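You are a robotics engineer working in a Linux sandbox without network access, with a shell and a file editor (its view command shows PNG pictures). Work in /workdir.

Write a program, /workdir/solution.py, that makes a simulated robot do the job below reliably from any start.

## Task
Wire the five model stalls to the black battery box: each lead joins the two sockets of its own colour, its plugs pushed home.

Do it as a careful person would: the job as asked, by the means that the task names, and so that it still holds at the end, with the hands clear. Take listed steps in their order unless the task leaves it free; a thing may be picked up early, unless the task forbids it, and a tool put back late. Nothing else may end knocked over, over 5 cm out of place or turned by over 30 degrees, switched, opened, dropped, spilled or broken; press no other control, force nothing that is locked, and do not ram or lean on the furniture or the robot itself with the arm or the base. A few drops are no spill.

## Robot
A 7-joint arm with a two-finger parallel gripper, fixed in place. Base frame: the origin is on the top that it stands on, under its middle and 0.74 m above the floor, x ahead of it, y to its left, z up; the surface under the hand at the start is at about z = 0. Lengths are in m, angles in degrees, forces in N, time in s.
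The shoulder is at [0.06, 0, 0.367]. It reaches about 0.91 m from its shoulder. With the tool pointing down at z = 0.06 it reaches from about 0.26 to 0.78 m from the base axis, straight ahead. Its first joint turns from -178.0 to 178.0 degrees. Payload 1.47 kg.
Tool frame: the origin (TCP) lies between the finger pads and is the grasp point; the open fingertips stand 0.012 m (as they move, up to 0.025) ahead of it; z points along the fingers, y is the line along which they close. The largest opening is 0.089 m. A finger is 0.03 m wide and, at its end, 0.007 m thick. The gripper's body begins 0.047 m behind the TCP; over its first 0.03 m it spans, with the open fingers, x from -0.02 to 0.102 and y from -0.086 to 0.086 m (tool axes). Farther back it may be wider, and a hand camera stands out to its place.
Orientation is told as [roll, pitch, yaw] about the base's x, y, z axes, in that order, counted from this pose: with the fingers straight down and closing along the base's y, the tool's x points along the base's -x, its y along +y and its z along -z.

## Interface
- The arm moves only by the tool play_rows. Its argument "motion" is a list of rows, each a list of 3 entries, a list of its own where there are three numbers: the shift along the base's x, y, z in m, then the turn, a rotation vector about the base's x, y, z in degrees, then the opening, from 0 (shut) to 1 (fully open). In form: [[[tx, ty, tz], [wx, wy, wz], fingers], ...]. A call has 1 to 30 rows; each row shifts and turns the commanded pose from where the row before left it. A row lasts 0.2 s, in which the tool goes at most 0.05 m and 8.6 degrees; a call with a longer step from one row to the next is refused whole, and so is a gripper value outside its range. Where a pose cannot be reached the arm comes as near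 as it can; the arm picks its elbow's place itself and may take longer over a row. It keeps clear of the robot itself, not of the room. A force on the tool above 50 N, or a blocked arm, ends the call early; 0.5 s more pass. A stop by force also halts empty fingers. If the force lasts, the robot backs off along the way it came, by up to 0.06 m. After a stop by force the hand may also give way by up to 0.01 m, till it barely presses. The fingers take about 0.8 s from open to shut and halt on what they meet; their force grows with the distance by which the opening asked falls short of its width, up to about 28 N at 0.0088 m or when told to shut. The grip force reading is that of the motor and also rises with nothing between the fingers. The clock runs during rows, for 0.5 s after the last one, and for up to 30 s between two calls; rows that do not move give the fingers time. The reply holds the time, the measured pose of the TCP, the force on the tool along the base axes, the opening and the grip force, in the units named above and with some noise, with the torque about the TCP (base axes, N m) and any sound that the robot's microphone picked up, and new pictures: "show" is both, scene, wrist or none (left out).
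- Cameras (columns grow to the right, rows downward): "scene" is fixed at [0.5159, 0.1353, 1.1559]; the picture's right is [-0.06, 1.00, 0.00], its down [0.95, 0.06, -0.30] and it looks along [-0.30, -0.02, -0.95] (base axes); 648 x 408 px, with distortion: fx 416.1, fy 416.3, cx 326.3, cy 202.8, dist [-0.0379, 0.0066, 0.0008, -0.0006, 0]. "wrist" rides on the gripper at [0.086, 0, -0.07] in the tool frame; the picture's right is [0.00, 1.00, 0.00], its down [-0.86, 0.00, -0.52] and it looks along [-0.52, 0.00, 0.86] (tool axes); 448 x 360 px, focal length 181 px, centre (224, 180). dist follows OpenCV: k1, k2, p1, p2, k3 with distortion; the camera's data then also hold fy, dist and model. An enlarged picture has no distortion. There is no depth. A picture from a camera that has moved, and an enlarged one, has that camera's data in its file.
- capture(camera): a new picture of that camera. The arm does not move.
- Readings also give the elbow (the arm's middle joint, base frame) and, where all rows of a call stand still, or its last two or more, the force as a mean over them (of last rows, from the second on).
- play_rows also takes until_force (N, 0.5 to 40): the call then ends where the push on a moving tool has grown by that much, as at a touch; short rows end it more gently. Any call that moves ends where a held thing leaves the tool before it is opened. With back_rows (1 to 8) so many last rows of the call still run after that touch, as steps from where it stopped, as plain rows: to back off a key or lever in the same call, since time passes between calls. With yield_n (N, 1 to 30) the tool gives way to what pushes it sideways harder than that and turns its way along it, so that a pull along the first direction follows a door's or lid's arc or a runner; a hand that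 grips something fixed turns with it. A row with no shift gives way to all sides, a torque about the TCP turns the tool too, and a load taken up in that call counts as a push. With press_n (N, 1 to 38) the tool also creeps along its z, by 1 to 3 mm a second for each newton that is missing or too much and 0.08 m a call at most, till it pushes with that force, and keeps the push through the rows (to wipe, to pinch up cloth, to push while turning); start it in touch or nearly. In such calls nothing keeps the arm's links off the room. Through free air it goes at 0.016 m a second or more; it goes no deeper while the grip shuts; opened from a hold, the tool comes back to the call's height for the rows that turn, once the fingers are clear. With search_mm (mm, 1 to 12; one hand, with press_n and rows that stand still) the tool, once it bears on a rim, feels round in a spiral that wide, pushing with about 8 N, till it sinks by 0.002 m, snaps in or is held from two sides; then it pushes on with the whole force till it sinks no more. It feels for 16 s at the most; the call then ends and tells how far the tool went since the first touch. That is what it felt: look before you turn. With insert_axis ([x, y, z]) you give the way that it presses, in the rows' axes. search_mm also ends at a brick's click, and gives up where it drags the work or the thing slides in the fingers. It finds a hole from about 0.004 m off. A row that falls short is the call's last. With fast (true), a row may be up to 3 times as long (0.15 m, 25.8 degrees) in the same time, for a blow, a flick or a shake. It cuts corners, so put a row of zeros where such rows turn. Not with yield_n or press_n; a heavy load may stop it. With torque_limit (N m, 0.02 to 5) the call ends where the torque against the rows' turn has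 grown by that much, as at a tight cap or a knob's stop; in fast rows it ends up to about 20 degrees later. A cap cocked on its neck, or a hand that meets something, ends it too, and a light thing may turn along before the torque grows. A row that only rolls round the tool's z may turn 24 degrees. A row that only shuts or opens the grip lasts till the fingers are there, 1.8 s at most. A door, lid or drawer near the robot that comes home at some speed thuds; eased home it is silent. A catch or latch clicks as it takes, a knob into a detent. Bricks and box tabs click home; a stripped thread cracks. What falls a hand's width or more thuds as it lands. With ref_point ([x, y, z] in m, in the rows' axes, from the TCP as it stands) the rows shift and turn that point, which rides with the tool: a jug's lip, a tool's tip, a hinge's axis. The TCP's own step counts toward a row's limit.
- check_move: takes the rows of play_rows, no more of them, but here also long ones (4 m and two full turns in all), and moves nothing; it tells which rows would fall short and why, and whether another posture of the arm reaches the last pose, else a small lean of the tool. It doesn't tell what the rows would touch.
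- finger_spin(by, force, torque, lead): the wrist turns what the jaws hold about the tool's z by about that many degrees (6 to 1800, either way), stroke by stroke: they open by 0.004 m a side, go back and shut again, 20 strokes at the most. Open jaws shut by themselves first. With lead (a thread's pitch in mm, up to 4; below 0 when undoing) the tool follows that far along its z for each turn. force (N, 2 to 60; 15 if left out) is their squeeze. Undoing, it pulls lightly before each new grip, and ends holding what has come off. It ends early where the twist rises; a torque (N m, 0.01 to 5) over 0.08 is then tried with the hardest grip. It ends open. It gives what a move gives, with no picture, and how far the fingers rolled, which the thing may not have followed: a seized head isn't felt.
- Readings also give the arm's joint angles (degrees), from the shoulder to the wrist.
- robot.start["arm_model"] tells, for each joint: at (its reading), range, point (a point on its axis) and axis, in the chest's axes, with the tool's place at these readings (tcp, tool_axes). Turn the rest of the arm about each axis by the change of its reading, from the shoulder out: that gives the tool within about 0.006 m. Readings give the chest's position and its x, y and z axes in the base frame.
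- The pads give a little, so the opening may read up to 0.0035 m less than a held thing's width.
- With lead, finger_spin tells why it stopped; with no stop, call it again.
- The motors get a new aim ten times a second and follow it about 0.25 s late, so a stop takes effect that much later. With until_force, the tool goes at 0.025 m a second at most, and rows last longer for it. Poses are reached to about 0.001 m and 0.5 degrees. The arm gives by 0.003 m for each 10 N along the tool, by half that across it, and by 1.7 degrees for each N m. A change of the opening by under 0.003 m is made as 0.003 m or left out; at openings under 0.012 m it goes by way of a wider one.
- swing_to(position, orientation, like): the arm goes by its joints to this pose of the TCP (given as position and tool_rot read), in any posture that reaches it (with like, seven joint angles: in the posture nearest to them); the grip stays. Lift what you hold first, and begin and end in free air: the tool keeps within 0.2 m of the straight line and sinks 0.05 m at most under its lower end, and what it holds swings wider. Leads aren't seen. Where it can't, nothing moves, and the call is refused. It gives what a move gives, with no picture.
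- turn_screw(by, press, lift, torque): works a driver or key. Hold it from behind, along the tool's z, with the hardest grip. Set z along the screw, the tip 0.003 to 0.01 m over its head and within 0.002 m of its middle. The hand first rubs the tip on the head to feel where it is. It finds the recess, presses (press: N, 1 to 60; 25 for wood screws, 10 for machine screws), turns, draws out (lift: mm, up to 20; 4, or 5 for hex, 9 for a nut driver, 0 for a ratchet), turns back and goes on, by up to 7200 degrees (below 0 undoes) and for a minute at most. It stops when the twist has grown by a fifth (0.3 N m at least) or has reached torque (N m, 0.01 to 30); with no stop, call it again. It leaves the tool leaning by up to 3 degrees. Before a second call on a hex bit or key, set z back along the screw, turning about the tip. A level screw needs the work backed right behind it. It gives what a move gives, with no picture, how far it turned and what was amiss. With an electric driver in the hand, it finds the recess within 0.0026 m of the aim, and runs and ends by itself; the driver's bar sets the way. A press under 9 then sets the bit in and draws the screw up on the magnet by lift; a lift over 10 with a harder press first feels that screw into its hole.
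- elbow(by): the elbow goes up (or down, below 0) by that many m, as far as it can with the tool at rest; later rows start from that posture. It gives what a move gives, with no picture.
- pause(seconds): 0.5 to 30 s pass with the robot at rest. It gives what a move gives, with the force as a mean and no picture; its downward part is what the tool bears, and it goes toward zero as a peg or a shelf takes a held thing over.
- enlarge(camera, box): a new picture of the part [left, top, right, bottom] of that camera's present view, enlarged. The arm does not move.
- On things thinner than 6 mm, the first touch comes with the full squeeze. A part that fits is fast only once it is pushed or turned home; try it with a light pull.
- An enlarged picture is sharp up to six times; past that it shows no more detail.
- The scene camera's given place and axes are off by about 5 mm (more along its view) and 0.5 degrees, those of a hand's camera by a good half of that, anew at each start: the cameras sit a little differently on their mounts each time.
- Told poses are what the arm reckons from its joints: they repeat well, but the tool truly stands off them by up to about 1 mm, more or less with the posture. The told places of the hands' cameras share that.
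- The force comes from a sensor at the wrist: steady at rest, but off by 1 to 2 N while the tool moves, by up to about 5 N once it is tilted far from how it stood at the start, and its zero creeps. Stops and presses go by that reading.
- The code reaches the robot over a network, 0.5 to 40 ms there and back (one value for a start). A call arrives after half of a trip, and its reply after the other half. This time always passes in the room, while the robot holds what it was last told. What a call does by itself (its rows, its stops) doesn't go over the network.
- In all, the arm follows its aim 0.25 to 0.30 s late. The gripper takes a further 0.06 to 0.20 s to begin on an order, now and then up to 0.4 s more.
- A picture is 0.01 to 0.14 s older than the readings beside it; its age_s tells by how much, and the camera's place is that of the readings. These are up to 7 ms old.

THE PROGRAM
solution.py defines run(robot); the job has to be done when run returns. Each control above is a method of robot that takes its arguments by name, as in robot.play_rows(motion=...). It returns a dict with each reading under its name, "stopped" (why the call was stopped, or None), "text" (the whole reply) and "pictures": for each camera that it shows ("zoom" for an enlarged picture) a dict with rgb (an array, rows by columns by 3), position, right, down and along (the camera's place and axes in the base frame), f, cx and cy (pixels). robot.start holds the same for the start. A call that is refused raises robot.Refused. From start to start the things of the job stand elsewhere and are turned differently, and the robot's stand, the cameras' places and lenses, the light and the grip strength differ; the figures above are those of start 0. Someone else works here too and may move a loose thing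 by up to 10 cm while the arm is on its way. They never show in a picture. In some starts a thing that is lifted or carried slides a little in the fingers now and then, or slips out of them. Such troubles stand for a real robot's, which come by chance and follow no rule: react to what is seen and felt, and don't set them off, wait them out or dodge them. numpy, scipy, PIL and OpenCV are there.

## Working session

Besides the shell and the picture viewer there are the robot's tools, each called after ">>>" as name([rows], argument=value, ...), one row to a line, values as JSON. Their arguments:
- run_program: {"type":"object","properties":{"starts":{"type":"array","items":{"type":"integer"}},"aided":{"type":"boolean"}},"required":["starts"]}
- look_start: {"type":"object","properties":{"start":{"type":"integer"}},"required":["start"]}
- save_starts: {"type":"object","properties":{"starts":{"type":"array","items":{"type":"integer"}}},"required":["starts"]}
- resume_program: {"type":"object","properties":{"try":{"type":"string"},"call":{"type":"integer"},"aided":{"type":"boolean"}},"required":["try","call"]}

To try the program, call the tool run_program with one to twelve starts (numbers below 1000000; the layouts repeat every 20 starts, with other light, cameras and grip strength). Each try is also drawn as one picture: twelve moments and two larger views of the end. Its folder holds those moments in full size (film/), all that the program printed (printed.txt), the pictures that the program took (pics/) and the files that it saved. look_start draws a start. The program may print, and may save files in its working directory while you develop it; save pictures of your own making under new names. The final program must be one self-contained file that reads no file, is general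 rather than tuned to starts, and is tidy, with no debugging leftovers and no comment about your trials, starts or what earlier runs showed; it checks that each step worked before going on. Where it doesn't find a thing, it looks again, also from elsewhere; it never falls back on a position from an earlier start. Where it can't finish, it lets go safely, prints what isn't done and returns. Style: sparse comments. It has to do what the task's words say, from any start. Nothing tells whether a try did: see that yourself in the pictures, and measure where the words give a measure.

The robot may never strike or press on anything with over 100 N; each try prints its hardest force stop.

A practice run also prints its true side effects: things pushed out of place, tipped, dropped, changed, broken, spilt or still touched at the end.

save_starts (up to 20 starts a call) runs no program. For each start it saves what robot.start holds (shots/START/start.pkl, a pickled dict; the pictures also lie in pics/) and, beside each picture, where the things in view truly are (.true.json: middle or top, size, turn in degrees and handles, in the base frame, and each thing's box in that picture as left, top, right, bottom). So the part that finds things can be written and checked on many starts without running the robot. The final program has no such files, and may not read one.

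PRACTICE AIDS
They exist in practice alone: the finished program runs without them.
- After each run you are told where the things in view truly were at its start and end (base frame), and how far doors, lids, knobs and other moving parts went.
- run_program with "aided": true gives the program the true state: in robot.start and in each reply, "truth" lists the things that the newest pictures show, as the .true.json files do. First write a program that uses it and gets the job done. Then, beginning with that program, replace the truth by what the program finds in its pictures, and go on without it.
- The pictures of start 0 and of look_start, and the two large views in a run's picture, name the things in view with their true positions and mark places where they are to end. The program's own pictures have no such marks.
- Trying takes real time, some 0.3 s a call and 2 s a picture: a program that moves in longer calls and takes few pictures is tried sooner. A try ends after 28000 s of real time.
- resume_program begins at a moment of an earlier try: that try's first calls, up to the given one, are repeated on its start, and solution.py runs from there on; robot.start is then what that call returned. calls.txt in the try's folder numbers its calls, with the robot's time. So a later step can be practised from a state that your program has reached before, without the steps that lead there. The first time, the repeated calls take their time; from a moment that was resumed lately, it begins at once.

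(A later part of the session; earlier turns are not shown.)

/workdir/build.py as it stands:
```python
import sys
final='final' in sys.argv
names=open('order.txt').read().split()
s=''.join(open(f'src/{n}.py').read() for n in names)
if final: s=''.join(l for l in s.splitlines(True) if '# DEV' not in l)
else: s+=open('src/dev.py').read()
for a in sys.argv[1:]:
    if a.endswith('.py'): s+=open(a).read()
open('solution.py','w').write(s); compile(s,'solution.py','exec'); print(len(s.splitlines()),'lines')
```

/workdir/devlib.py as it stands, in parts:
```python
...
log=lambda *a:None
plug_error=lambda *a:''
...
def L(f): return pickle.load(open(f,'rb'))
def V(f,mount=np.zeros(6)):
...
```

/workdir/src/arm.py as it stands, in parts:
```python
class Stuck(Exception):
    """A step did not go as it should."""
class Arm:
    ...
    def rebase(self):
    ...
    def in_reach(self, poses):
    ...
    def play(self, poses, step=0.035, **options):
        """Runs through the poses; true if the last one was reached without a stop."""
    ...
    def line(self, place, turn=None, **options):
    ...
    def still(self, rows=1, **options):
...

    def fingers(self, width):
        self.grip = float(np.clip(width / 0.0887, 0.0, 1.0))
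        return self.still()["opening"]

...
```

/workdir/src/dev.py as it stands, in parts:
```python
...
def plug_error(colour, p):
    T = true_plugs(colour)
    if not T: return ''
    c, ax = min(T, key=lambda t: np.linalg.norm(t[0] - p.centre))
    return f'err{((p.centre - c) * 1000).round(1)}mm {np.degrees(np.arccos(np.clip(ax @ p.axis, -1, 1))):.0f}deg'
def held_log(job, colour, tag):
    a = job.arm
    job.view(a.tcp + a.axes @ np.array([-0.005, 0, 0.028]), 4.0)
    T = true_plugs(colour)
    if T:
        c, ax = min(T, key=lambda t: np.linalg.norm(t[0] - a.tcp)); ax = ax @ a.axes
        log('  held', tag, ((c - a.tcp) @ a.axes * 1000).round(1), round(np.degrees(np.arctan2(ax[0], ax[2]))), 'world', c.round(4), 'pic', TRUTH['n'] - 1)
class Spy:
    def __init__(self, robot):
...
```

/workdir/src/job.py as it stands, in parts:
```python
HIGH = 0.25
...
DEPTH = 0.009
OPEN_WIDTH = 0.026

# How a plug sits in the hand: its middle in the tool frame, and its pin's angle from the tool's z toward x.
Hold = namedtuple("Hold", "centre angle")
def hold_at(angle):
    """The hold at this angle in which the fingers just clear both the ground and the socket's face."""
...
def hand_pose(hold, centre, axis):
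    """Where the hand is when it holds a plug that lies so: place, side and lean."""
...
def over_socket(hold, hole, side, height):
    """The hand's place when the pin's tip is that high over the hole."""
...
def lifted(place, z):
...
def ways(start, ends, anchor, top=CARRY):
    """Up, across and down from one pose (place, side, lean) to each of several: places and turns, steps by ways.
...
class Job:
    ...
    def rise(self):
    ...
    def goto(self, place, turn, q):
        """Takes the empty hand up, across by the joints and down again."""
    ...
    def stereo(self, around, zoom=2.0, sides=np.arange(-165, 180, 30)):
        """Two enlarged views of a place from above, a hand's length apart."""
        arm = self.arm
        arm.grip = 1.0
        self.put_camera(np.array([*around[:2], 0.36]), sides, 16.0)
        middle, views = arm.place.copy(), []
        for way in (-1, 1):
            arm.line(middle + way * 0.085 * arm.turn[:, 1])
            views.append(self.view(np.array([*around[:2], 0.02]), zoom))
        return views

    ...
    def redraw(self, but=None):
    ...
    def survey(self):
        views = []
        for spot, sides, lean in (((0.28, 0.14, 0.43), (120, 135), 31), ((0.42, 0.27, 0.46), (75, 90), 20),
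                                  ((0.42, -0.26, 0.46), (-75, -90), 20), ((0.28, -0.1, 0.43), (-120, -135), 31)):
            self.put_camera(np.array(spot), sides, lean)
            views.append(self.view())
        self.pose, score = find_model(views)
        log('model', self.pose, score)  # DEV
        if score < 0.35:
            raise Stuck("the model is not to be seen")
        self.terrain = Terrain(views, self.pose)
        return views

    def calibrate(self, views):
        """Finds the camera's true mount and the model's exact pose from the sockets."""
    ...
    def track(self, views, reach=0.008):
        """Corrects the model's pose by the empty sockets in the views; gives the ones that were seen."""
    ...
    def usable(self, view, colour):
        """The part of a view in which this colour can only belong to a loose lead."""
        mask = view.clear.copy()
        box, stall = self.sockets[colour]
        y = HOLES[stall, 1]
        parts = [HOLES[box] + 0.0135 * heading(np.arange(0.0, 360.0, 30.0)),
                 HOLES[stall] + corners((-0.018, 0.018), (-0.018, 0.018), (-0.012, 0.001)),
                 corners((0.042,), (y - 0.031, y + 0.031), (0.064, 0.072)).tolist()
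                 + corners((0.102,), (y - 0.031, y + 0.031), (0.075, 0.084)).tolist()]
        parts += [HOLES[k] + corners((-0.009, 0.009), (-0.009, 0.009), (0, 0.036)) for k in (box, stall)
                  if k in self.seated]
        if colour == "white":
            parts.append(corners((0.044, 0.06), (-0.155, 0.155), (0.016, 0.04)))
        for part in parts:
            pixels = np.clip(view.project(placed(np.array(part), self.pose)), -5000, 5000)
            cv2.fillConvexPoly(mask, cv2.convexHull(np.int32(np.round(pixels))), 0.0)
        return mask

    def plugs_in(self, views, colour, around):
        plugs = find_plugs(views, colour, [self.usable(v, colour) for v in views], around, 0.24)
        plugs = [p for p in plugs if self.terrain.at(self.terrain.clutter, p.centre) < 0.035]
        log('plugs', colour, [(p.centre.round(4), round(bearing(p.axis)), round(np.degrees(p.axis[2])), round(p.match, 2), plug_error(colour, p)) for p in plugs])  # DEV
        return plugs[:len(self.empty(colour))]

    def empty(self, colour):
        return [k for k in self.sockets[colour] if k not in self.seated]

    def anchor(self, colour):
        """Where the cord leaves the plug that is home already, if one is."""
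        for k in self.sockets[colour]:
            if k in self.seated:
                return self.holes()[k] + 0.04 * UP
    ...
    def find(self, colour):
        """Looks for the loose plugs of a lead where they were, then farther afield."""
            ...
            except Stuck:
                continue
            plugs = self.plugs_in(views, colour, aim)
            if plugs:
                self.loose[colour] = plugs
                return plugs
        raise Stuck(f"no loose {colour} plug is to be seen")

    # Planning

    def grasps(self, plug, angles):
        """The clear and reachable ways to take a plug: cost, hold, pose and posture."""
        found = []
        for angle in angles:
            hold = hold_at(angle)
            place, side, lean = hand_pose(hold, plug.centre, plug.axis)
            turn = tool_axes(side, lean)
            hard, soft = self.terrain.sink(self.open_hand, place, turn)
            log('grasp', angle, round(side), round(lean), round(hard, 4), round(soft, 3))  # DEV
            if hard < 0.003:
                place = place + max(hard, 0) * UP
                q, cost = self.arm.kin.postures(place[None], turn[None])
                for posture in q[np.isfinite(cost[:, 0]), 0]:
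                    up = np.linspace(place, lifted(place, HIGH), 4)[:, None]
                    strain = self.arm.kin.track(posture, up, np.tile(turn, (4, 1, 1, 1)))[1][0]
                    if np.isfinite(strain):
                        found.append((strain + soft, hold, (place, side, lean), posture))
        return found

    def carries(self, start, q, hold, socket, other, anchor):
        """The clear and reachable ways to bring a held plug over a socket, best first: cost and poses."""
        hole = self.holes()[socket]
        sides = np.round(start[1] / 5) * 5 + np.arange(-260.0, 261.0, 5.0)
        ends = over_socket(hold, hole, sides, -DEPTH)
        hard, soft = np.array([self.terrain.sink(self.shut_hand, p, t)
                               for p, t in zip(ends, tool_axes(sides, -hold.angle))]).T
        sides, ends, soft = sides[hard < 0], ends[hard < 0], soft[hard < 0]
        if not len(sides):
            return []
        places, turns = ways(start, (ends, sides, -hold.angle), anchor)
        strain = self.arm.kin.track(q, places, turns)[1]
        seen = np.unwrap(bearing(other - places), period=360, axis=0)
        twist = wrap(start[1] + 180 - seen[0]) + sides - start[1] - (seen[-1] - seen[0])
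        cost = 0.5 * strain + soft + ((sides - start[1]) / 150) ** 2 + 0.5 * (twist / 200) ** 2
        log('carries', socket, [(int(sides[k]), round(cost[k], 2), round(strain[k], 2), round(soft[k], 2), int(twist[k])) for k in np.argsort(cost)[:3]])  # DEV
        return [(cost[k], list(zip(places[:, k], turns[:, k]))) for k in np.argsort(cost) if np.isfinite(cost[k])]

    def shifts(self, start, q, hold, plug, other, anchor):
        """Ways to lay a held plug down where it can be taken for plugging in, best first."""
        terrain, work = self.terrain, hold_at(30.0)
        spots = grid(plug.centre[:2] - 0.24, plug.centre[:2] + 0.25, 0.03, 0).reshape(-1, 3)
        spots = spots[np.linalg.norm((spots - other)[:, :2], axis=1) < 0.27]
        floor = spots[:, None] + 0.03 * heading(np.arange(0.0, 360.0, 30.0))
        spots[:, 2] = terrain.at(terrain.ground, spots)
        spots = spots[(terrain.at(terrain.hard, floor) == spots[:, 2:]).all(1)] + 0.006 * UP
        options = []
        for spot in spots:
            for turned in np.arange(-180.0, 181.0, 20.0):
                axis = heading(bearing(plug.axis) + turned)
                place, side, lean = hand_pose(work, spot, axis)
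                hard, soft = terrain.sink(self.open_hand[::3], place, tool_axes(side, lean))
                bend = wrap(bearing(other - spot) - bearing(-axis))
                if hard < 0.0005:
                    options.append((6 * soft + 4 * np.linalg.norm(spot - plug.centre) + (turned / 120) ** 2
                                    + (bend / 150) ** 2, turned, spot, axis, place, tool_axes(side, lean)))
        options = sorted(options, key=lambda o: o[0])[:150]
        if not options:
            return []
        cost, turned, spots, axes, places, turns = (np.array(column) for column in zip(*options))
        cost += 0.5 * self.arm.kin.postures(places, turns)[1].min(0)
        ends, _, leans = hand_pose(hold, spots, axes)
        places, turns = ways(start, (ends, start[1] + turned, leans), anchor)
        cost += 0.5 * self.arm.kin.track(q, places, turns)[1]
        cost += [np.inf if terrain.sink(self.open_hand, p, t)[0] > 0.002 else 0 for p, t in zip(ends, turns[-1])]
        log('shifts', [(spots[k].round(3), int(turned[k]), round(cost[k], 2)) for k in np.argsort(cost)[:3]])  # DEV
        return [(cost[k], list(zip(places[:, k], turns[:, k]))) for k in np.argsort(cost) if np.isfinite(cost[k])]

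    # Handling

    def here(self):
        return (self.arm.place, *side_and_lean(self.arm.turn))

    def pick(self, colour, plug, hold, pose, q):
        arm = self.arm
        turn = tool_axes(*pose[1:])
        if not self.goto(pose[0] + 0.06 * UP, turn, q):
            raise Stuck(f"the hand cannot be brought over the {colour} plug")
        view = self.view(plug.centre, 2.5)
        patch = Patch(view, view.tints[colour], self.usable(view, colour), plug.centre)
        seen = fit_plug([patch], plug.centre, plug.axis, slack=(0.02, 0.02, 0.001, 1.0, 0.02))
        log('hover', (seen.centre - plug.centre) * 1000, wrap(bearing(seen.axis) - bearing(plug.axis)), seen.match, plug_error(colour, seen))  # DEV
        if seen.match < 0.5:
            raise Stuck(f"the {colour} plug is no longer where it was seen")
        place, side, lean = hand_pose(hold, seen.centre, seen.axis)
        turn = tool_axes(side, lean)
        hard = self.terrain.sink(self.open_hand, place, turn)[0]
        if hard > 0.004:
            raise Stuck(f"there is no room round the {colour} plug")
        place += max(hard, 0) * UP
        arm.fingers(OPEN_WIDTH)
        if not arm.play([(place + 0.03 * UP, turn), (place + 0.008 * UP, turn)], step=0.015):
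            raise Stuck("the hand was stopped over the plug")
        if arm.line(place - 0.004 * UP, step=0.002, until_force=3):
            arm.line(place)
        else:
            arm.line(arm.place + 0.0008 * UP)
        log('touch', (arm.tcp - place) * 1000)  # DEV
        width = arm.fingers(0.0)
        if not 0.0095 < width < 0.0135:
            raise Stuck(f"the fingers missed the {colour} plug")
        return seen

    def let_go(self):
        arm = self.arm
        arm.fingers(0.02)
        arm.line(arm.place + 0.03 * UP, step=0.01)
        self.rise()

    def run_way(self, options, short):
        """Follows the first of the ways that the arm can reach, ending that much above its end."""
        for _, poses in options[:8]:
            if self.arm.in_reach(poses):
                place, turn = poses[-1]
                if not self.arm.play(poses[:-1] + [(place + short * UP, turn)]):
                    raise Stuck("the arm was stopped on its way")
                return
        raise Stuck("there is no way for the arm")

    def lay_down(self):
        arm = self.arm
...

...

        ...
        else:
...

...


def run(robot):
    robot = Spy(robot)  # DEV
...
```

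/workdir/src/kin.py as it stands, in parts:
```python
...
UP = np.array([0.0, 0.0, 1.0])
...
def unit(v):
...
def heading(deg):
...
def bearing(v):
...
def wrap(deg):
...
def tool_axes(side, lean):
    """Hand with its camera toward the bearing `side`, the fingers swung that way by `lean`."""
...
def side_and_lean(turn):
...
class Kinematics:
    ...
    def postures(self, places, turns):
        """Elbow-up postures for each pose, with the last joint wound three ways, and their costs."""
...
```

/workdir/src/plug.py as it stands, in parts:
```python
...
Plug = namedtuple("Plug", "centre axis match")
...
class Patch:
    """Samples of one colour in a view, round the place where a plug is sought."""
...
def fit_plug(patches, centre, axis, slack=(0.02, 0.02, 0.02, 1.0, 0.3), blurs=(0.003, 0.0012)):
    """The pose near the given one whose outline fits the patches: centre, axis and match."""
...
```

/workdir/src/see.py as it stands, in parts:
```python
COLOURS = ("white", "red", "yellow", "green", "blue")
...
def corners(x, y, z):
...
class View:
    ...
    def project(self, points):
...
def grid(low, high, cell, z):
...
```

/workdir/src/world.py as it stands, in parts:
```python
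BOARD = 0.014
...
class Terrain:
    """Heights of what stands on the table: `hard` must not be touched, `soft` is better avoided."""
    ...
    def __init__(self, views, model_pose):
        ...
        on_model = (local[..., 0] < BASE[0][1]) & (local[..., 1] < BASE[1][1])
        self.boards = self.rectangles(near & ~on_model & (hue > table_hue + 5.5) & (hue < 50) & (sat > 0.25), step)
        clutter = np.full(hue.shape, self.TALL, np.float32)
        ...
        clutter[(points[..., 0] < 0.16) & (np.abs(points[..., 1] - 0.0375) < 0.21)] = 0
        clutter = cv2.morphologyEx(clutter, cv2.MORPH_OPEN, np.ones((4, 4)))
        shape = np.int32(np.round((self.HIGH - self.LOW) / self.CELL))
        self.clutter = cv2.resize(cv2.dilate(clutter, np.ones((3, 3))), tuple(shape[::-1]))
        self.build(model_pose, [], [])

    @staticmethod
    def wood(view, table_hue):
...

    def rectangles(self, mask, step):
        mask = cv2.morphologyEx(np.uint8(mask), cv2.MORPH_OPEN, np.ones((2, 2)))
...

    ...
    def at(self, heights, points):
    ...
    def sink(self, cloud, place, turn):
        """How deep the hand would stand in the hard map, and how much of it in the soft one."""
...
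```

```bash
cd /workdir && python3 - <<'EOF'
s=open('src/job.py').read()
a=s.index('    # Planning'); b=s.index('def run(robot)')
s=s[:a]+'''    # Planning

    def grasps(self, plug, angles):
        """The clear and reachable ways to take a plug: cost, hold, pose and posture."""
        found = []
        for angle in angles:
            hold = hold_at(angle)
            place, side, lean = hand_pose(hold, plug.centre, plug.axis)
            turn = tool_axes(side, lean)
            hard, soft = self.terrain.sink(self.open_hand, place, turn)
            log('grasp', angle, round(side), round(lean), round(hard, 4), round(soft, 3))  # DEV
            if hard > 0.003:
                continue
            place = place + max(hard, 0) * UP
            up = np.linspace(place, lifted(place, HIGH), 4)[:, None]
            q, cost = self.arm.kin.postures(place[None], turn[None])
            best_by_wind = {q[k, 0, 6] > 0: q[k, 0] for k in np.argsort(-cost[:, 0]) if np.isfinite(cost[k, 0])}
            for posture in best_by_wind.values():
                strain = self.arm.kin.track(posture, up, np.tile(turn, (4, 1, 1, 1)))[1][0]
                if np.isfinite(strain):
                    found.append((0.5 * strain + soft, hold, (place, side, lean), posture))
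        return found

    def clear_sides(self, hold, socket):
        """The sides from which the hand can push a plug home: sides, the hand's places and costs."""
        sides = np.arange(-180.0, 180.0, 5.0)
        ends = over_socket(hold, self.holes()[socket], sides, -DEPTH)
        hard, soft = np.array([self.terrain.sink(self.shut_hand, p, t)
                               for p, t in zip(ends, tool_axes(sides, -hold.angle))]).T
        return sides[hard < -0.001], ends[hard < -0.001], soft[hard < -0.001]

    def carries(self, start, q, hold, socket, anchor):
        """The clear and reachable ways to bring a held plug over a socket, best first: cost and poses."""
        sides, ends, soft = self.clear_sides(hold, socket)
        if not len(sides):
            return []
        turned = (sides - start[1]) % 360
        turned, ends, soft = np.r_[turned, turned - 360], np.r_[ends, ends], np.r_[soft, soft]
        places, turns = ways(start, (ends, start[1] + turned, -hold.angle), anchor)
        strain = self.arm.kin.track(q, places, turns)[1]
        cost = 0.5 * strain + soft + (turned / 150) ** 2
        log('carries', socket, [(int(wrap(start[1] + turned[k])), int(turned[k]), round(cost[k], 1), round(soft[k], 1)) for k in np.argsort(cost)[:2]])  # DEV
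        return [(cost[k], list(zip(places[:, k], turns[:, k]))) for k in np.argsort(cost) if np.isfinite(cost[k])]

    def shifts(self, start, q, hold, socket, other, anchor):
        """Ways to lay a held plug down where it can be gripped for plugging in, best first."""
        terrain, kin, work = self.terrain, self.arm.kin, hold_at(WORK)
        spots = grid(other[:2] - 0.27, other[:2] + 0.28, 0.03, 0).reshape(-1, 3)
        spots = spots[np.abs(np.linalg.norm((spots - other)[:, :2], axis=1) - 0.2) < 0.075]
        spots[:, 2] = terrain.at(terrain.ground, spots)
        floor = spots[:, None] + np.vstack([r * heading(np.arange(0.0, 360.0, 30.0)) for r in (0.015, 0.034)])
        spots = spots[(terrain.at(terrain.hard, floor) == np.float32(spots[:, 2:])).all(1)] + 0.006 * UP
        spots, turned = np.repeat(spots, 24, 0), np.tile(np.arange(-180.0, 180.0, 15.0), len(spots))
        axes = np.sign(hold.angle) * heading(start[1] + turned)
        places, sides, leans = hand_pose(work, spots, axes)
        turns = tool_axes(sides, leans)
        hard, soft = np.reshape([terrain.sink(self.open_hand[::5], p, t) for p, t in zip(places, turns)], (-1, 2)).T
        bend = wrap(bearing(other - spots) - bearing(-axes))
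        cost = 10 * soft + 3 * np.linalg.norm(spots - start[0], axis=1) + (turned / 200) ** 2 + (bend / 130) ** 2
        keep = [k for k in np.argsort(cost) if hard[k] < 0.0005][:400]
        ready_sides, ready, ready_cost = self.clear_sides(work, socket)
        if not keep or not len(ready):
            return []
        ready_q, strain = kin.postures(ready, tool_axes(ready_sides, -WORK))
        laid_q, laid_strain = kin.postures(places[keep], turns[keep])
        wind = np.degrees(laid_q[..., 6, None] - ready_q[..., 6].ravel())
        onward = (0.5 * (strain + 2 * ready_cost).ravel() + (wind / 150) ** 2).min(2)
        cost[keep] += (0.5 * laid_strain + onward).min(0)
        keep = sorted(keep, key=lambda k: cost[k])[:60]
        cost, turned = cost[keep], turned[keep]
        ends, _, leans = hand_pose(hold, spots[keep], axes[keep])
        way = ways(start, (ends, start[1] + turned, leans), anchor)
        whole = way
        if hold.angle > 0:
            share = np.linspace(0, 1, 4)[:, None]
            whole = (np.r_[way[0], ends + share[..., None] * (places[keep] - ends)],
                     np.r_[way[1], tool_axes(sides[keep], leans + share * (90 - WORK - leans))])
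        cost += 0.3 * kin.track(q, *whole)[1]
        cost += [np.inf if terrain.sink(self.open_hand, p, t)[0] > 0.002 else 0 for p, t in zip(ends, way[1][-1])]
        log('shifts', [(spots[keep][k].round(3), int(bearing(axes[keep][k])), int(turned[k]), round(cost[k], 1)) for k in np.argsort(cost)[:2]])  # DEV
        return [(cost[k], list(zip(way[0][:, k], way[1][:, k]))) for k in np.argsort(cost) if np.isfinite(cost[k])]

    # Handling

    def here(self):
        return (self.arm.place, *side_and_lean(self.arm.turn))

    def sight(self, colour, plug, zoom):
        """The plug's pose from one close view, taking its height and slope as known."""
        view = self.view(plug.centre, zoom)
        patch = Patch(view, view.tints[colour], self.usable(view, colour), plug.centre)
        seen = fit_plug([patch], plug.centre, plug.axis, (0.02, 0.02, 0.0005, 1.0, 0.01), (0.006, 0.003, 0.0012))
        log('sight', ((seen.centre - plug.centre) * 1000).round(1), round(wrap(bearing(seen.axis) - bearing(plug.axis))), round(seen.match, 2), plug_error(colour, seen))  # DEV
        if seen.match < 0.5:
            raise Stuck(f"the {colour} plug is no longer where it was seen")
        return seen

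    def grip_pose(self, plug, hold):
        place, side, lean = hand_pose(hold, plug.centre, plug.axis)
        turn = tool_axes(side, lean)
        hard = self.terrain.sink(self.open_hand, place, turn)[0]
        if hard > 0.004:
            raise Stuck("there is no room round the plug")
        return place + max(hard, 0) * UP, turn

    def close_at(self, place):
        """Feels for the ground at about this place and shuts the fingers just over it."""
        arm = self.arm
        if arm.line(place - 0.003 * UP, step=0.002, until_force=3):
            arm.line(place)
        else:
            arm.line(arm.place + 0.0008 * UP)
        log('touch', ((arm.tcp - place) * 1000).round(1))  # DEV
        if not 0.0095 < arm.fingers(0.0) < 0.0135:
            raise Stuck("the fingers missed the plug")

    def pick(self, colour, plug, hold, pose, q):
        arm = self.arm
        arm.set_width(OPEN_WIDTH)
        if not self.goto(pose[0] + 0.06 * UP, tool_axes(*pose[1:]), q):
            raise Stuck(f"the hand cannot be brought over the {colour} plug")
        place, turn = self.grip_pose(self.sight(colour, plug, 2.5), hold)
        if not arm.play([(place + 0.03 * UP, turn), (place + 0.007 * UP, turn)], step=0.015):
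            raise Stuck("the hand was stopped over the plug")
        self.close_at(place)

    def regrip(self, colour, hold):
        """Sets the plug down and, with the fingers kept close beside it, tilts the hand to the working hold."""
        arm = self.arm
        axis = heading(side_and_lean(arm.turn)[0])
        plug = Plug(arm.place + arm.turn @ hold.centre, axis * np.sign(hold.angle), 1.0)
        plug.centre[2] = self.terrain.at(self.terrain.ground, plug.centre) + 0.006
        self.loose[colour][0] = plug
        if not arm.line(arm.place - 0.014 * UP, step=0.002, until_force=2.5):
            arm.line(arm.place + 0.001 * UP)
        if hold.angle < 0:
            raise Stuck(f"the {colour} plug was laid down to be taken the other way round")
        arm.fingers(0.0156)
        poses = [hand_pose(hold_at(a), plug.centre + 0.0025 * UP, axis) for a in np.linspace(hold.angle, WORK, 5)[1:]]
        if not arm.play([(place, tool_axes(side, lean)) for place, side, lean in poses]):
            raise Stuck("the hand was stopped as it tilted")
        seen = self.sight(colour, plug, 2.5)
        if abs(wrap(bearing(seen.axis) - bearing(axis))) > 20:
            raise Stuck(f"the {colour} plug sprang away")
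        place = self.grip_pose(plug._replace(centre=plug.centre + (seen.centre - plug.centre) @ axis * axis),
                               hold_at(WORK))[0]
        arm.line(place + 0.0025 * UP, step=0.01)
        self.close_at(place)

    def let_go(self):
        arm = self.arm
        arm.fingers(0.02)
        self.rise()

    def run_way(self, options, short):
        """Follows the best way that is in the arm's reach, ending that much above its end."""
        for k in sorted({*range(4), *range(4, 24, 3)}):
            if k < len(options) and self.arm.in_reach(options[k][1]):
                *poses, (place, turn) = options[k][1]
                if not self.arm.play(poses + [(place + short * UP, turn)]):
                    raise Stuck("the arm was stopped on its way")
                return True
        return False

    def plug_in(self, colour, hold, socket):
        arm = self.arm
        sights = self.track([self.view(self.holes()[socket], 1.6)])
        held_log(self, colour, 'over')  # DEV
        hole, side = self.holes()[socket], side_and_lean(arm.turn)[0]
        touch = over_socket(hold, hole, side, 0.0)
        if not arm.play([(touch + 0.02 * UP, arm.turn), (touch + 0.005 * UP, arm.turn)], step=0.015):
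            raise Stuck("the hand was stopped over the socket")
        arm.line(touch - 0.012 * UP, step=0.002, until_force=3)
        log('contact', ((arm.tcp - touch) * 1000).round(1))  # DEV
        for force in (20, 34):
            reply = arm.still(10, press_n=force, search_mm=4, insert_axis=[0, 0, -1])
            arm.rebase()
            log('pressed', force, ((arm.tcp - touch) * 1000).round(1), reply.get("heard"), str(reply["stopped"])[:60])  # DEV
            if "snap" in str(reply.get("heard")):
                self.seated.add(socket)
                return
        held_log(self, colour, 'failed')  # DEV
        raise Stuck(f"the {colour} plug did not go home")

    def step(self, colour):
        """Takes one loose plug of a lead to its socket."""
        plugs = self.find(colour)
        plugs.sort(key=lambda p: np.linalg.norm(p.centre[:2] - self.pose[:2]))
        plug, holes, anchor = plugs[0], self.holes(), self.anchor(colour)
        other = anchor if anchor is not None else plugs[1].centre if plugs[1:] else plug.centre - 0.1 * plug.axis
        socket = min(self.empty(colour), key=lambda k: np.linalg.norm(holes[k] - other))
        self.redraw(but=plug)
        plans = [(cost + more, hold, pose, q) for cost, hold, pose, q in self.grasps(plug, [WORK]) if cost < 2.5
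                 for more, _ in self.carries(pose, q, hold, socket, anchor)[:1] if more < 6]
        direct = bool(plans)
        if not direct:
            plans = [(cost + abs(hold.angle - 75) / 60, hold, pose, q) for cost, hold, pose, q
                     in self.grasps(plug, (45.0, 60.0, 75.0, 90.0, 110.0, -70.0, -90.0, -110.0, -130.0))]
        if not plans:
            raise Stuck(f"the {colour} plug lies out of the fingers' reach")
        _, hold, pose, q = min(plans, key=lambda plan: plan[0])
        log('plan', direct, hold.angle, np.degrees(q).round())  # DEV
        self.pick(colour, plug, hold, pose, q)
        held_log(self, colour, 'gripped')  # DEV
        for _ in range(3):
            if direct and self.run_way(self.carries(self.here(), self.arm.q, hold, socket, anchor), DEPTH + 0.05):
                self.plug_in(colour, hold, socket)
                del self.loose[colour][0]
                return
            if not self.run_way(self.shifts(self.here(), self.arm.q, hold, socket, other, anchor), 0.01):
                break
            self.regrip(colour, hold)
            held_log(self, colour, 'regripped')  # DEV
            direct, hold = True, hold_at(WORK)
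        raise Stuck(f"the arm finds no way with the {colour} plug")

    def work(self):
        self.calibrate(self.survey())
        for board in self.terrain.boards:
            middle = np.array([*board.mean(0), 0.0])
            views = self.stereo(middle, 1.6)
            for colour in COLOURS:
                self.loose[colour] = self.loose[colour] or self.plugs_in(views, colour, middle)
        order = sorted(COLOURS, key=lambda c: min([np.linalg.norm(p.centre[:2] - self.pose[:2]) for p in self.loose[c]],
                                                  default=1.0))
        for colour in order:
            for _ in range(4):
                if self.empty(colour):
                    log('=====', colour, self.arm.state['time'])  # DEV
                    try:
                        self.step(colour)
                    except Stuck as trouble:
                        print(trouble)
                        log('STUCK', trouble)  # DEV
                    self.let_go()


'''+s[b:]
s=s.replace("OPEN_WIDTH = 0.026\n","OPEN_WIDTH = 0.026\nWORK = 30.0\n")
s=s.replace('''        plugs = [p for p in plugs if self.terrain.at(self.terrain.clutter, p.centre) < 0.035]
        log('plugs', colour, [(p.centre.round(4), round(bearing(p.axis)), round(np.degrees(p.axis[2])), round(p.match, 2), plug_error(colour, p)) for p in plugs])  # DEV
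        return plugs[:len(self.empty(colour))]
''','''        plugs = [p for p in plugs if self.terrain.at(self.terrain.clutter, p.centre) < 0.035]
        log('plugs', colour, [(p.centre.round(3), round(bearing(p.axis)), round(np.degrees(p.axis[2])), round(p.match, 2), plug_error(colour, p)) for p in plugs])  # DEV
        return [self.settled(p) for p in plugs[:len(self.empty(colour))]]

    def settled(self, plug):
        """The plug laid flat on the ground, if it was seen about so."""
        ground = self.terrain.at(self.terrain.ground, plug.centre + np.outer([-0.013, 0, 0.013], plug.axis))
        if np.ptp(ground) == 0 and -0.007 < plug.centre[2] - ground[0] - 0.006 < 0.003 and abs(plug.axis[2]) < 0.2:
            return Plug(np.array([*plug.centre[:2], ground[0] + 0.006]), heading(bearing(plug.axis)), plug.match)
        return plug
''')
s=s.replace("        arm.grip = 1.0\n","        arm.set_width(0.0887)\n")
s=s.replace("            parts.append(corners((0.044, 0.06), (-0.155, 0.155), (0.016, 0.04)))\n","            parts.append(corners((0.044, 0.06), (-0.155, 0.155), (0.016, 0.04)))\n")
s=s.replace("                 corners((0.042,), (y - 0.031, y + 0.031), (0.064, 0.072))","                 corners((0.043, 0.06), (y - 0.028, y + 0.028), (0.016, 0.04)),\n                 corners((0.042,), (y - 0.031, y + 0.031), (0.064, 0.072))")
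open('src/job.py','w').write(s)
s=open('src/arm.py').read()
s=s.replace('''    def fingers(self, width):
        self.grip = float(np.clip(width / 0.0887, 0.0, 1.0))
''','''    def set_width(self, width):
        """The opening for the rows to come."""
        self.grip = float(np.clip(width / 0.0887, 0.0, 1.0))

    def fingers(self, width):
        self.set_width(width)
''')
open('src/arm.py','w').write(s)
s=open('src/dev.py').read()
s=s.replace("np.degrees(np.arccos(np.clip(ax @ p.axis, -1, 1)))","np.degrees(np.arccos(np.clip(abs(ax @ p.axis), -1, 1)))")
s=s.replace("ax = ax @ a.axes\n","ax = ax @ a.axes\n        if ax[0] < 0 and ax[2] < 0: c = c - 0.002 * (a.axes @ ax); ax = -ax\n")
open('src/dev.py','w').write(s)
EOF
python3 build.py; cat > t7.py <<'EOF'
import devlib
from devlib import *
devlib.log=print
class R:
    start=L('shots/0/start.pkl')
r='runs/010_start0/'; vs=[V(r+f'v00{k}.pkl') for k in range(4)]
J=Job(R); J.pose=np.array([0.274,-0.05,0]); J.terrain=T=Terrain(vs,J.pose); J.seated={3}; J.redraw()
im=cv2.applyColorMap(np.uint8(np.sqrt(np.clip(T.hard/0.3,0,1))*255),cv2.COLORMAP_JET); cv2.imwrite('v/a.png',im)
devlib.log=lambda *a: print(*a) if a[0]=='shifts' else None
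p=Plug(np.array([0.25,0.19,0.02]),heading(110.),1); an=J.holes()[3]+0.04*UP
t=time.time(); G=J.grasps(p,(45.,60.,75.,90.,110.)); print(time.time()-t,[(round(g[0],1),g[1].angle) for g in G])
c,hold,pose,q=G[2]; t=time.time(); J.shifts(pose,q,hold,5,an,an); print(time.time()-t)
EOF
python3 t7.py
```

```text
1154 lines
0.09439611434936523 [(np.float64(6.2), 45.0), (np.float64(1.6), 60.0), (np.float64(12.0), 75.0), (np.float64(1.6), 75.0), (np.float64(2.1), 90.0), (np.float64(0.3), 110.0)]
shifts [(array([0.234, 0.242, 0.02 ]), 95, -15, np.float64(7.9)), (array([0.234, 0.242, 0.02 ]), 110, 0, np.float64(7.9))]
0.33794140815734863
```

View /workdir/v/a.png

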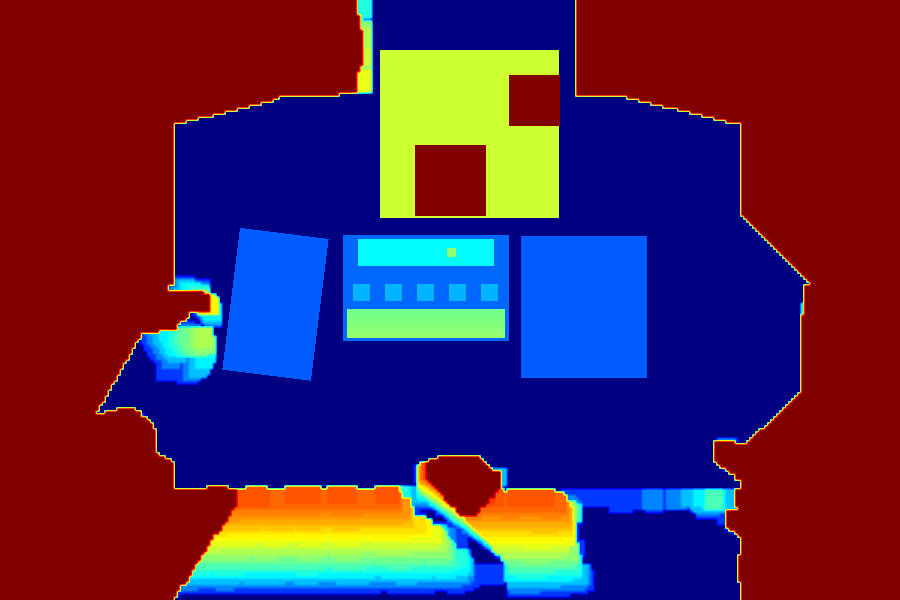

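```bash
cd /workdir && python3 - <<'EOF'
s=open('src/world.py').read()
s=s.replace('''        clutter = cv2.morphologyEx(clutter, cv2.MORPH_OPEN, np.ones((4, 4)))
''','''        clutter = cv2.morphologyEx(clutter, cv2.MORPH_OPEN, np.ones((4, 4)))
        beyond = (clutter > 0) & (points[..., 0] > 0.5)
        clutter[int(np.percentile(beyond.argmax(0)[np.abs(points[0, :, 1]) < 0.4], 70)):] = 2.0
''')
a=s.index('    @staticmethod'); b=s.index('    def rectangles')
s=s[:a]+'''    def wood(self, view, table_hue):
        """Where a view shows the bare table or a bare board."""
        hue, sat, val = cv2.split(cv2.cvtColor(np.float32(view.rgb) / 255, cv2.COLOR_RGB2HSV))
        most = np.full(hue.shape, table_hue + 6, np.float32)
        for board in self.boards:
            outline = np.c_[board + 0.015 * unit(board - board.mean(0)), np.full(4, BOARD)]
            cv2.fillConvexPoly(most, np.int32(np.clip(view.project(outline), -5000, 5000)), 70.0)
        return view.clear * ((hue > table_hue - 9) & (hue < most) & (sat > 0.25) & (val > 0.15))

'''+s[b:]
s=s.replace("        self.boards = self.rectangles(near","        self.boards = self.rectangles(near")
s=s.replace('''        clutter = cv2.morphologyEx(clutter, cv2.MORPH_OPEN''','''        on_board = np.zeros(hue.shape, np.uint8)
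        for board in self.boards:
            cv2.fillConvexPoly(on_board, np.int32(np.round((board - self.LOW) / step)[:, ::-1]), 1)
        clutter[on_board > 0] = 0
        clutter = cv2.morphologyEx(clutter, cv2.MORPH_OPEN''')
open('src/world.py','w').write(s)
s=open('src/job.py').read()
s=s.replace("((0.42, 0.27, 0.46), (75, 90), 20)","((0.4, 0.27, 0.46), (65, 80), 40)").replace("((0.42, -0.26, 0.46), (-75, -90), 20)","((0.4, -0.27, 0.46), (-65, -80), 40)")
open('src/job.py','w').write(s)
EOF
python3 build.py; python3 t7.py
```

```text
1164 lines
0.10185909271240234 [(np.float64(6.2), 45.0), (np.float64(1.6), 60.0), (np.float64(12.0), 75.0), (np.float64(1.6), 75.0), (np.float64(2.1), 90.0), (np.float64(0.3), 110.0)]
shifts [(array([0.234, 0.242, 0.02 ]), 95, -15, np.float64(7.9)), (array([0.234, 0.242, 0.02 ]), 110, 0, np.float64(7.9))]
0.34029364585876465
```

>>> run_program(starts=[12,4,0], aided=true)

```text
start 12: the program crashed; ended at 18 s after 14 calls; force stops 0; side effects: none; picture: runs/011_start12/film.png
truly, at the start (base frame, m): red lead middle [0.275, 0.424, 0.016]; red plug middle [0.153, 0.438, 0.02], turned -86.0 degrees; red plug middle [0.155, 0.396, 0.02], turned -87.0 degrees; yellow lead middle [0.286, -0.163, 0.016]; yellow plug middle [0.168, -0.129, 0.02], turned -96.0 degrees; yellow plug middle [0.163, -0.17, 0.02], turned -96.0 degrees; green lead middle [0.277, -0.246, 0.016]; green plug middle [0.158, -0.212, 0.02], turned -96.0 degrees; green plug middle [0.154, -0.254, 0.02], turned -96.0 degrees; blue lead middle [0.27, 0.504, 0.016]; blue plug middle [0.148, 0.518, 0.02], turned -86.0 degrees; blue plug middle [0.15, 0.476, 0.02], turned -87.0 degrees; white lead middle [0.28, 0.344, 0.016]; white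 plug middle [0.157, 0.358, 0.02], turned -86.0 degrees; white plug middle [0.16, 0.316, 0.02], turned -87.0 degrees; model stall street middle [0.233, 0.089, 0.04], turned -88.0 degrees
truly, at the end (base frame, m): red lead middle [0.275, 0.424, 0.016]; red plug middle [0.153, 0.438, 0.02], turned -86.0 degrees; red plug middle [0.155, 0.396, 0.02], turned -87.0 degrees; yellow lead middle [0.286, -0.163, 0.016]; yellow plug middle [0.168, -0.129, 0.02], turned -96.0 degrees; yellow plug middle [0.163, -0.17, 0.02], turned -96.0 degrees; green lead middle [0.277, -0.246, 0.016]; green plug middle [0.158, -0.212, 0.02], turned -96.0 degrees; green plug middle [0.154, -0.254, 0.02], turned -96.0 degrees; blue lead middle [0.27, 0.504, 0.016]; blue plug middle [0.148, 0.518, 0.02], turned -86.0 degrees; blue plug middle [0.15, 0.476, 0.02], turned -87.0 degrees; white lead middle [0.28, 0.344, 0.016]; white plug middle [0.157, 0.358, 0.02], turned -86.0 degrees; white plug middle [0.16, 0.316, 0.02], turned -87.0 degrees; model stall street middle [0.233, 0.089, 0.04], turned -88.0 degrees
Traceback (most recent call last):
  File "solution.py", line 1112, in run
    job.work()
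    ~~~~~~~~^^
  File "solution.py", line 1092, in work
    views = self.stereo(middle, 1.6)
  File "solution.py", line 741, in stereo
    self.put_camera(np.array([*around[:2], 0.36]), sides, 16.0)
    ~~~~~~~~~~~~~~~^^^^^^^^^^^^^^^^^^^^^^^^^^^^^^^^^^^^^^^^^^^^
  File "solution.py", line 722, in put_camera
    raise Stuck("the camera cannot be brought there")
<run_path>.Stuck: the camera cannot be brought there

start 4: the program ran to its end; ended at 538 s after 378 calls; force stops 2, the hardest at 121 N; side effects: none; picture: runs/011_start4/film.png
truly, at the start (base frame, m): red lead middle [0.323, 0.366, 0.016]; red plug middle [0.2, 0.382, 0.02], turned -87.0 degrees; red plug middle [0.202, 0.34, 0.02], turned -87.0 degrees; yellow lead middle [0.284, -0.191, 0.016]; yellow plug middle [0.161, -0.186, 0.02], turned -82.0 degrees; yellow plug middle [0.166, -0.228, 0.02], turned -82.0 degrees; green lead middle [0.295, -0.275, 0.016]; green plug middle [0.172, -0.27, 0.02], turned -82.0 degrees; green plug middle [0.177, -0.311, 0.02], turned -82.0 degrees; blue lead middle [0.319, 0.446, 0.016]; blue plug middle [0.196, 0.462, 0.02], turned -87.0 degrees; blue plug middle [0.198, 0.42, 0.02], turned -87.0 degrees; white lead middle [0.326, 0.286, 0.016]; white plug middle [0.204, 0.302, 0.02], turned -87.0 degrees; white plug middle [0.206, 0.26, 0.02], turned -87.0 degrees; model stall street middle [0.332, 0.048, 0.04], turned -89.0 degrees
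truly, at the end (base frame, m): red lead middle [0.326, 0.075, 0.054]; red plug middle [0.261, 0.047, 0.057], turned 6.0 degrees; red plug middle [0.339, 0.176, 0.043], turned -148.0 degrees; yellow lead middle [0.337, 0.038, 0.076]; yellow plug middle [0.262, -0.005, 0.056], turned 14.0 degrees; yellow plug middle [0.34, 0.112, 0.043], turned -4.0 degrees; green lead middle [0.315, 0.081, 0.07]; green plug middle [0.34, 0.048, 0.046], turned -3.0 degrees; green plug middle [0.26, 0.151, 0.057], turned 178.0 degrees; blue lead middle [0.353, 0.006, 0.068]; blue plug middle [0.315, -0.066, 0.025], turned 32.0 degrees; blue plug middle [0.343, -0.015, 0.042], turned -169.0 degrees; white lead middle [0.31, 0.176, 0.038]; white plug middle [0.259, 0.341, 0.021], turned -177.0 degrees; white plug middle [0.26, 0.099, 0.057], turned -159.0 degrees; model stall street middle [0.331, 0.048, 0.04], turned -89.0 degrees
the white plug sprang away
the white plug sprang away
the white plug sprang away
the blue plug did not go home
the blue plug is no longer where it was seen
the blue plug lies out of the fingers' reach
the yellow plug lies out of the fingers' reach
seated [1, 2, 3, 4, 6, 7, 8, 9]

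start 0: the program crashed; ended at 18 s after 14 calls; force stops 0; side effects: none; picture: runs/011_start0/film.png
truly, at the start (base frame, m): red lead middle [0.331, 0.265, 0.016]; red plug middle [0.209, 0.286, 0.02], turned -90.0 degrees; red plug middle [0.209, 0.244, 0.02], turned -90.0 degrees; yellow lead middle [0.334, -0.32, 0.016]; yellow plug middle [0.217, -0.283, 0.02], turned -98.0 degrees; yellow plug middle [0.211, -0.324, 0.02], turned -98.0 degrees; green lead middle [0.323, -0.403, 0.016]; green plug middle [0.205, -0.366, 0.02], turned -98.0 degrees; green plug middle [0.2, -0.408, 0.02], turned -98.0 degrees; blue lead middle [0.331, 0.345, 0.016]; blue plug middle [0.209, 0.366, 0.02], turned -90.0 degrees; blue plug middle [0.209, 0.324, 0.02], turned -90.0 degrees; white lead middle [0.331, 0.185, 0.016]; white plug middle [0.209, 0.206, 0.02], turned -90.0 degrees; white plug middle [0.209, 0.164, 0.02], turned -90.0 degrees; wide lead board middle [0.305, 0.265, 0.007], turned -90.0 degrees
truly, at the end (base frame, m): red lead middle [0.331, 0.265, 0.016]; red plug middle [0.209, 0.286, 0.02], turned -90.0 degrees; red plug middle [0.209, 0.244, 0.02], turned -90.0 degrees; yellow lead middle [0.334, -0.32, 0.016]; yellow plug middle [0.217, -0.283, 0.02], turned -98.0 degrees; yellow plug middle [0.211, -0.324, 0.02], turned -98.0 degrees; green lead middle [0.323, -0.403, 0.016]; green plug middle [0.205, -0.366, 0.02], turned -98.0 degrees; green plug middle [0.2, -0.408, 0.02], turned -98.0 degrees; blue lead middle [0.331, 0.345, 0.016]; blue plug middle [0.209, 0.366, 0.02], turned -90.0 degrees; blue plug middle [0.209, 0.324, 0.02], turned -90.0 degrees; white lead middle [0.331, 0.185, 0.016]; white plug middle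 [0.209, 0.206, 0.02], turned -90.0 degrees; white plug middle [0.209, 0.164, 0.02], turned -90.0 degrees; model stall street middle [0.275, -0.05, 0.04], turned -90.0 degrees
Traceback (most recent call last):
  File "solution.py", line 1112, in run
    job.work()
    ~~~~~~~~^^
  File "solution.py", line 1092, in work
    views = self.stereo(middle, 1.6)
  File "solution.py", line 741, in stereo
    self.put_camera(np.array([*around[:2], 0.36]), sides, 16.0)
    ~~~~~~~~~~~~~~~^^^^^^^^^^^^^^^^^^^^^^^^^^^^^^^^^^^^^^^^^^^^
  File "solution.py", line 722, in put_camera
    raise Stuck("the camera cannot be brought there")
<run_path>.Stuck: the camera cannot be brought there
```

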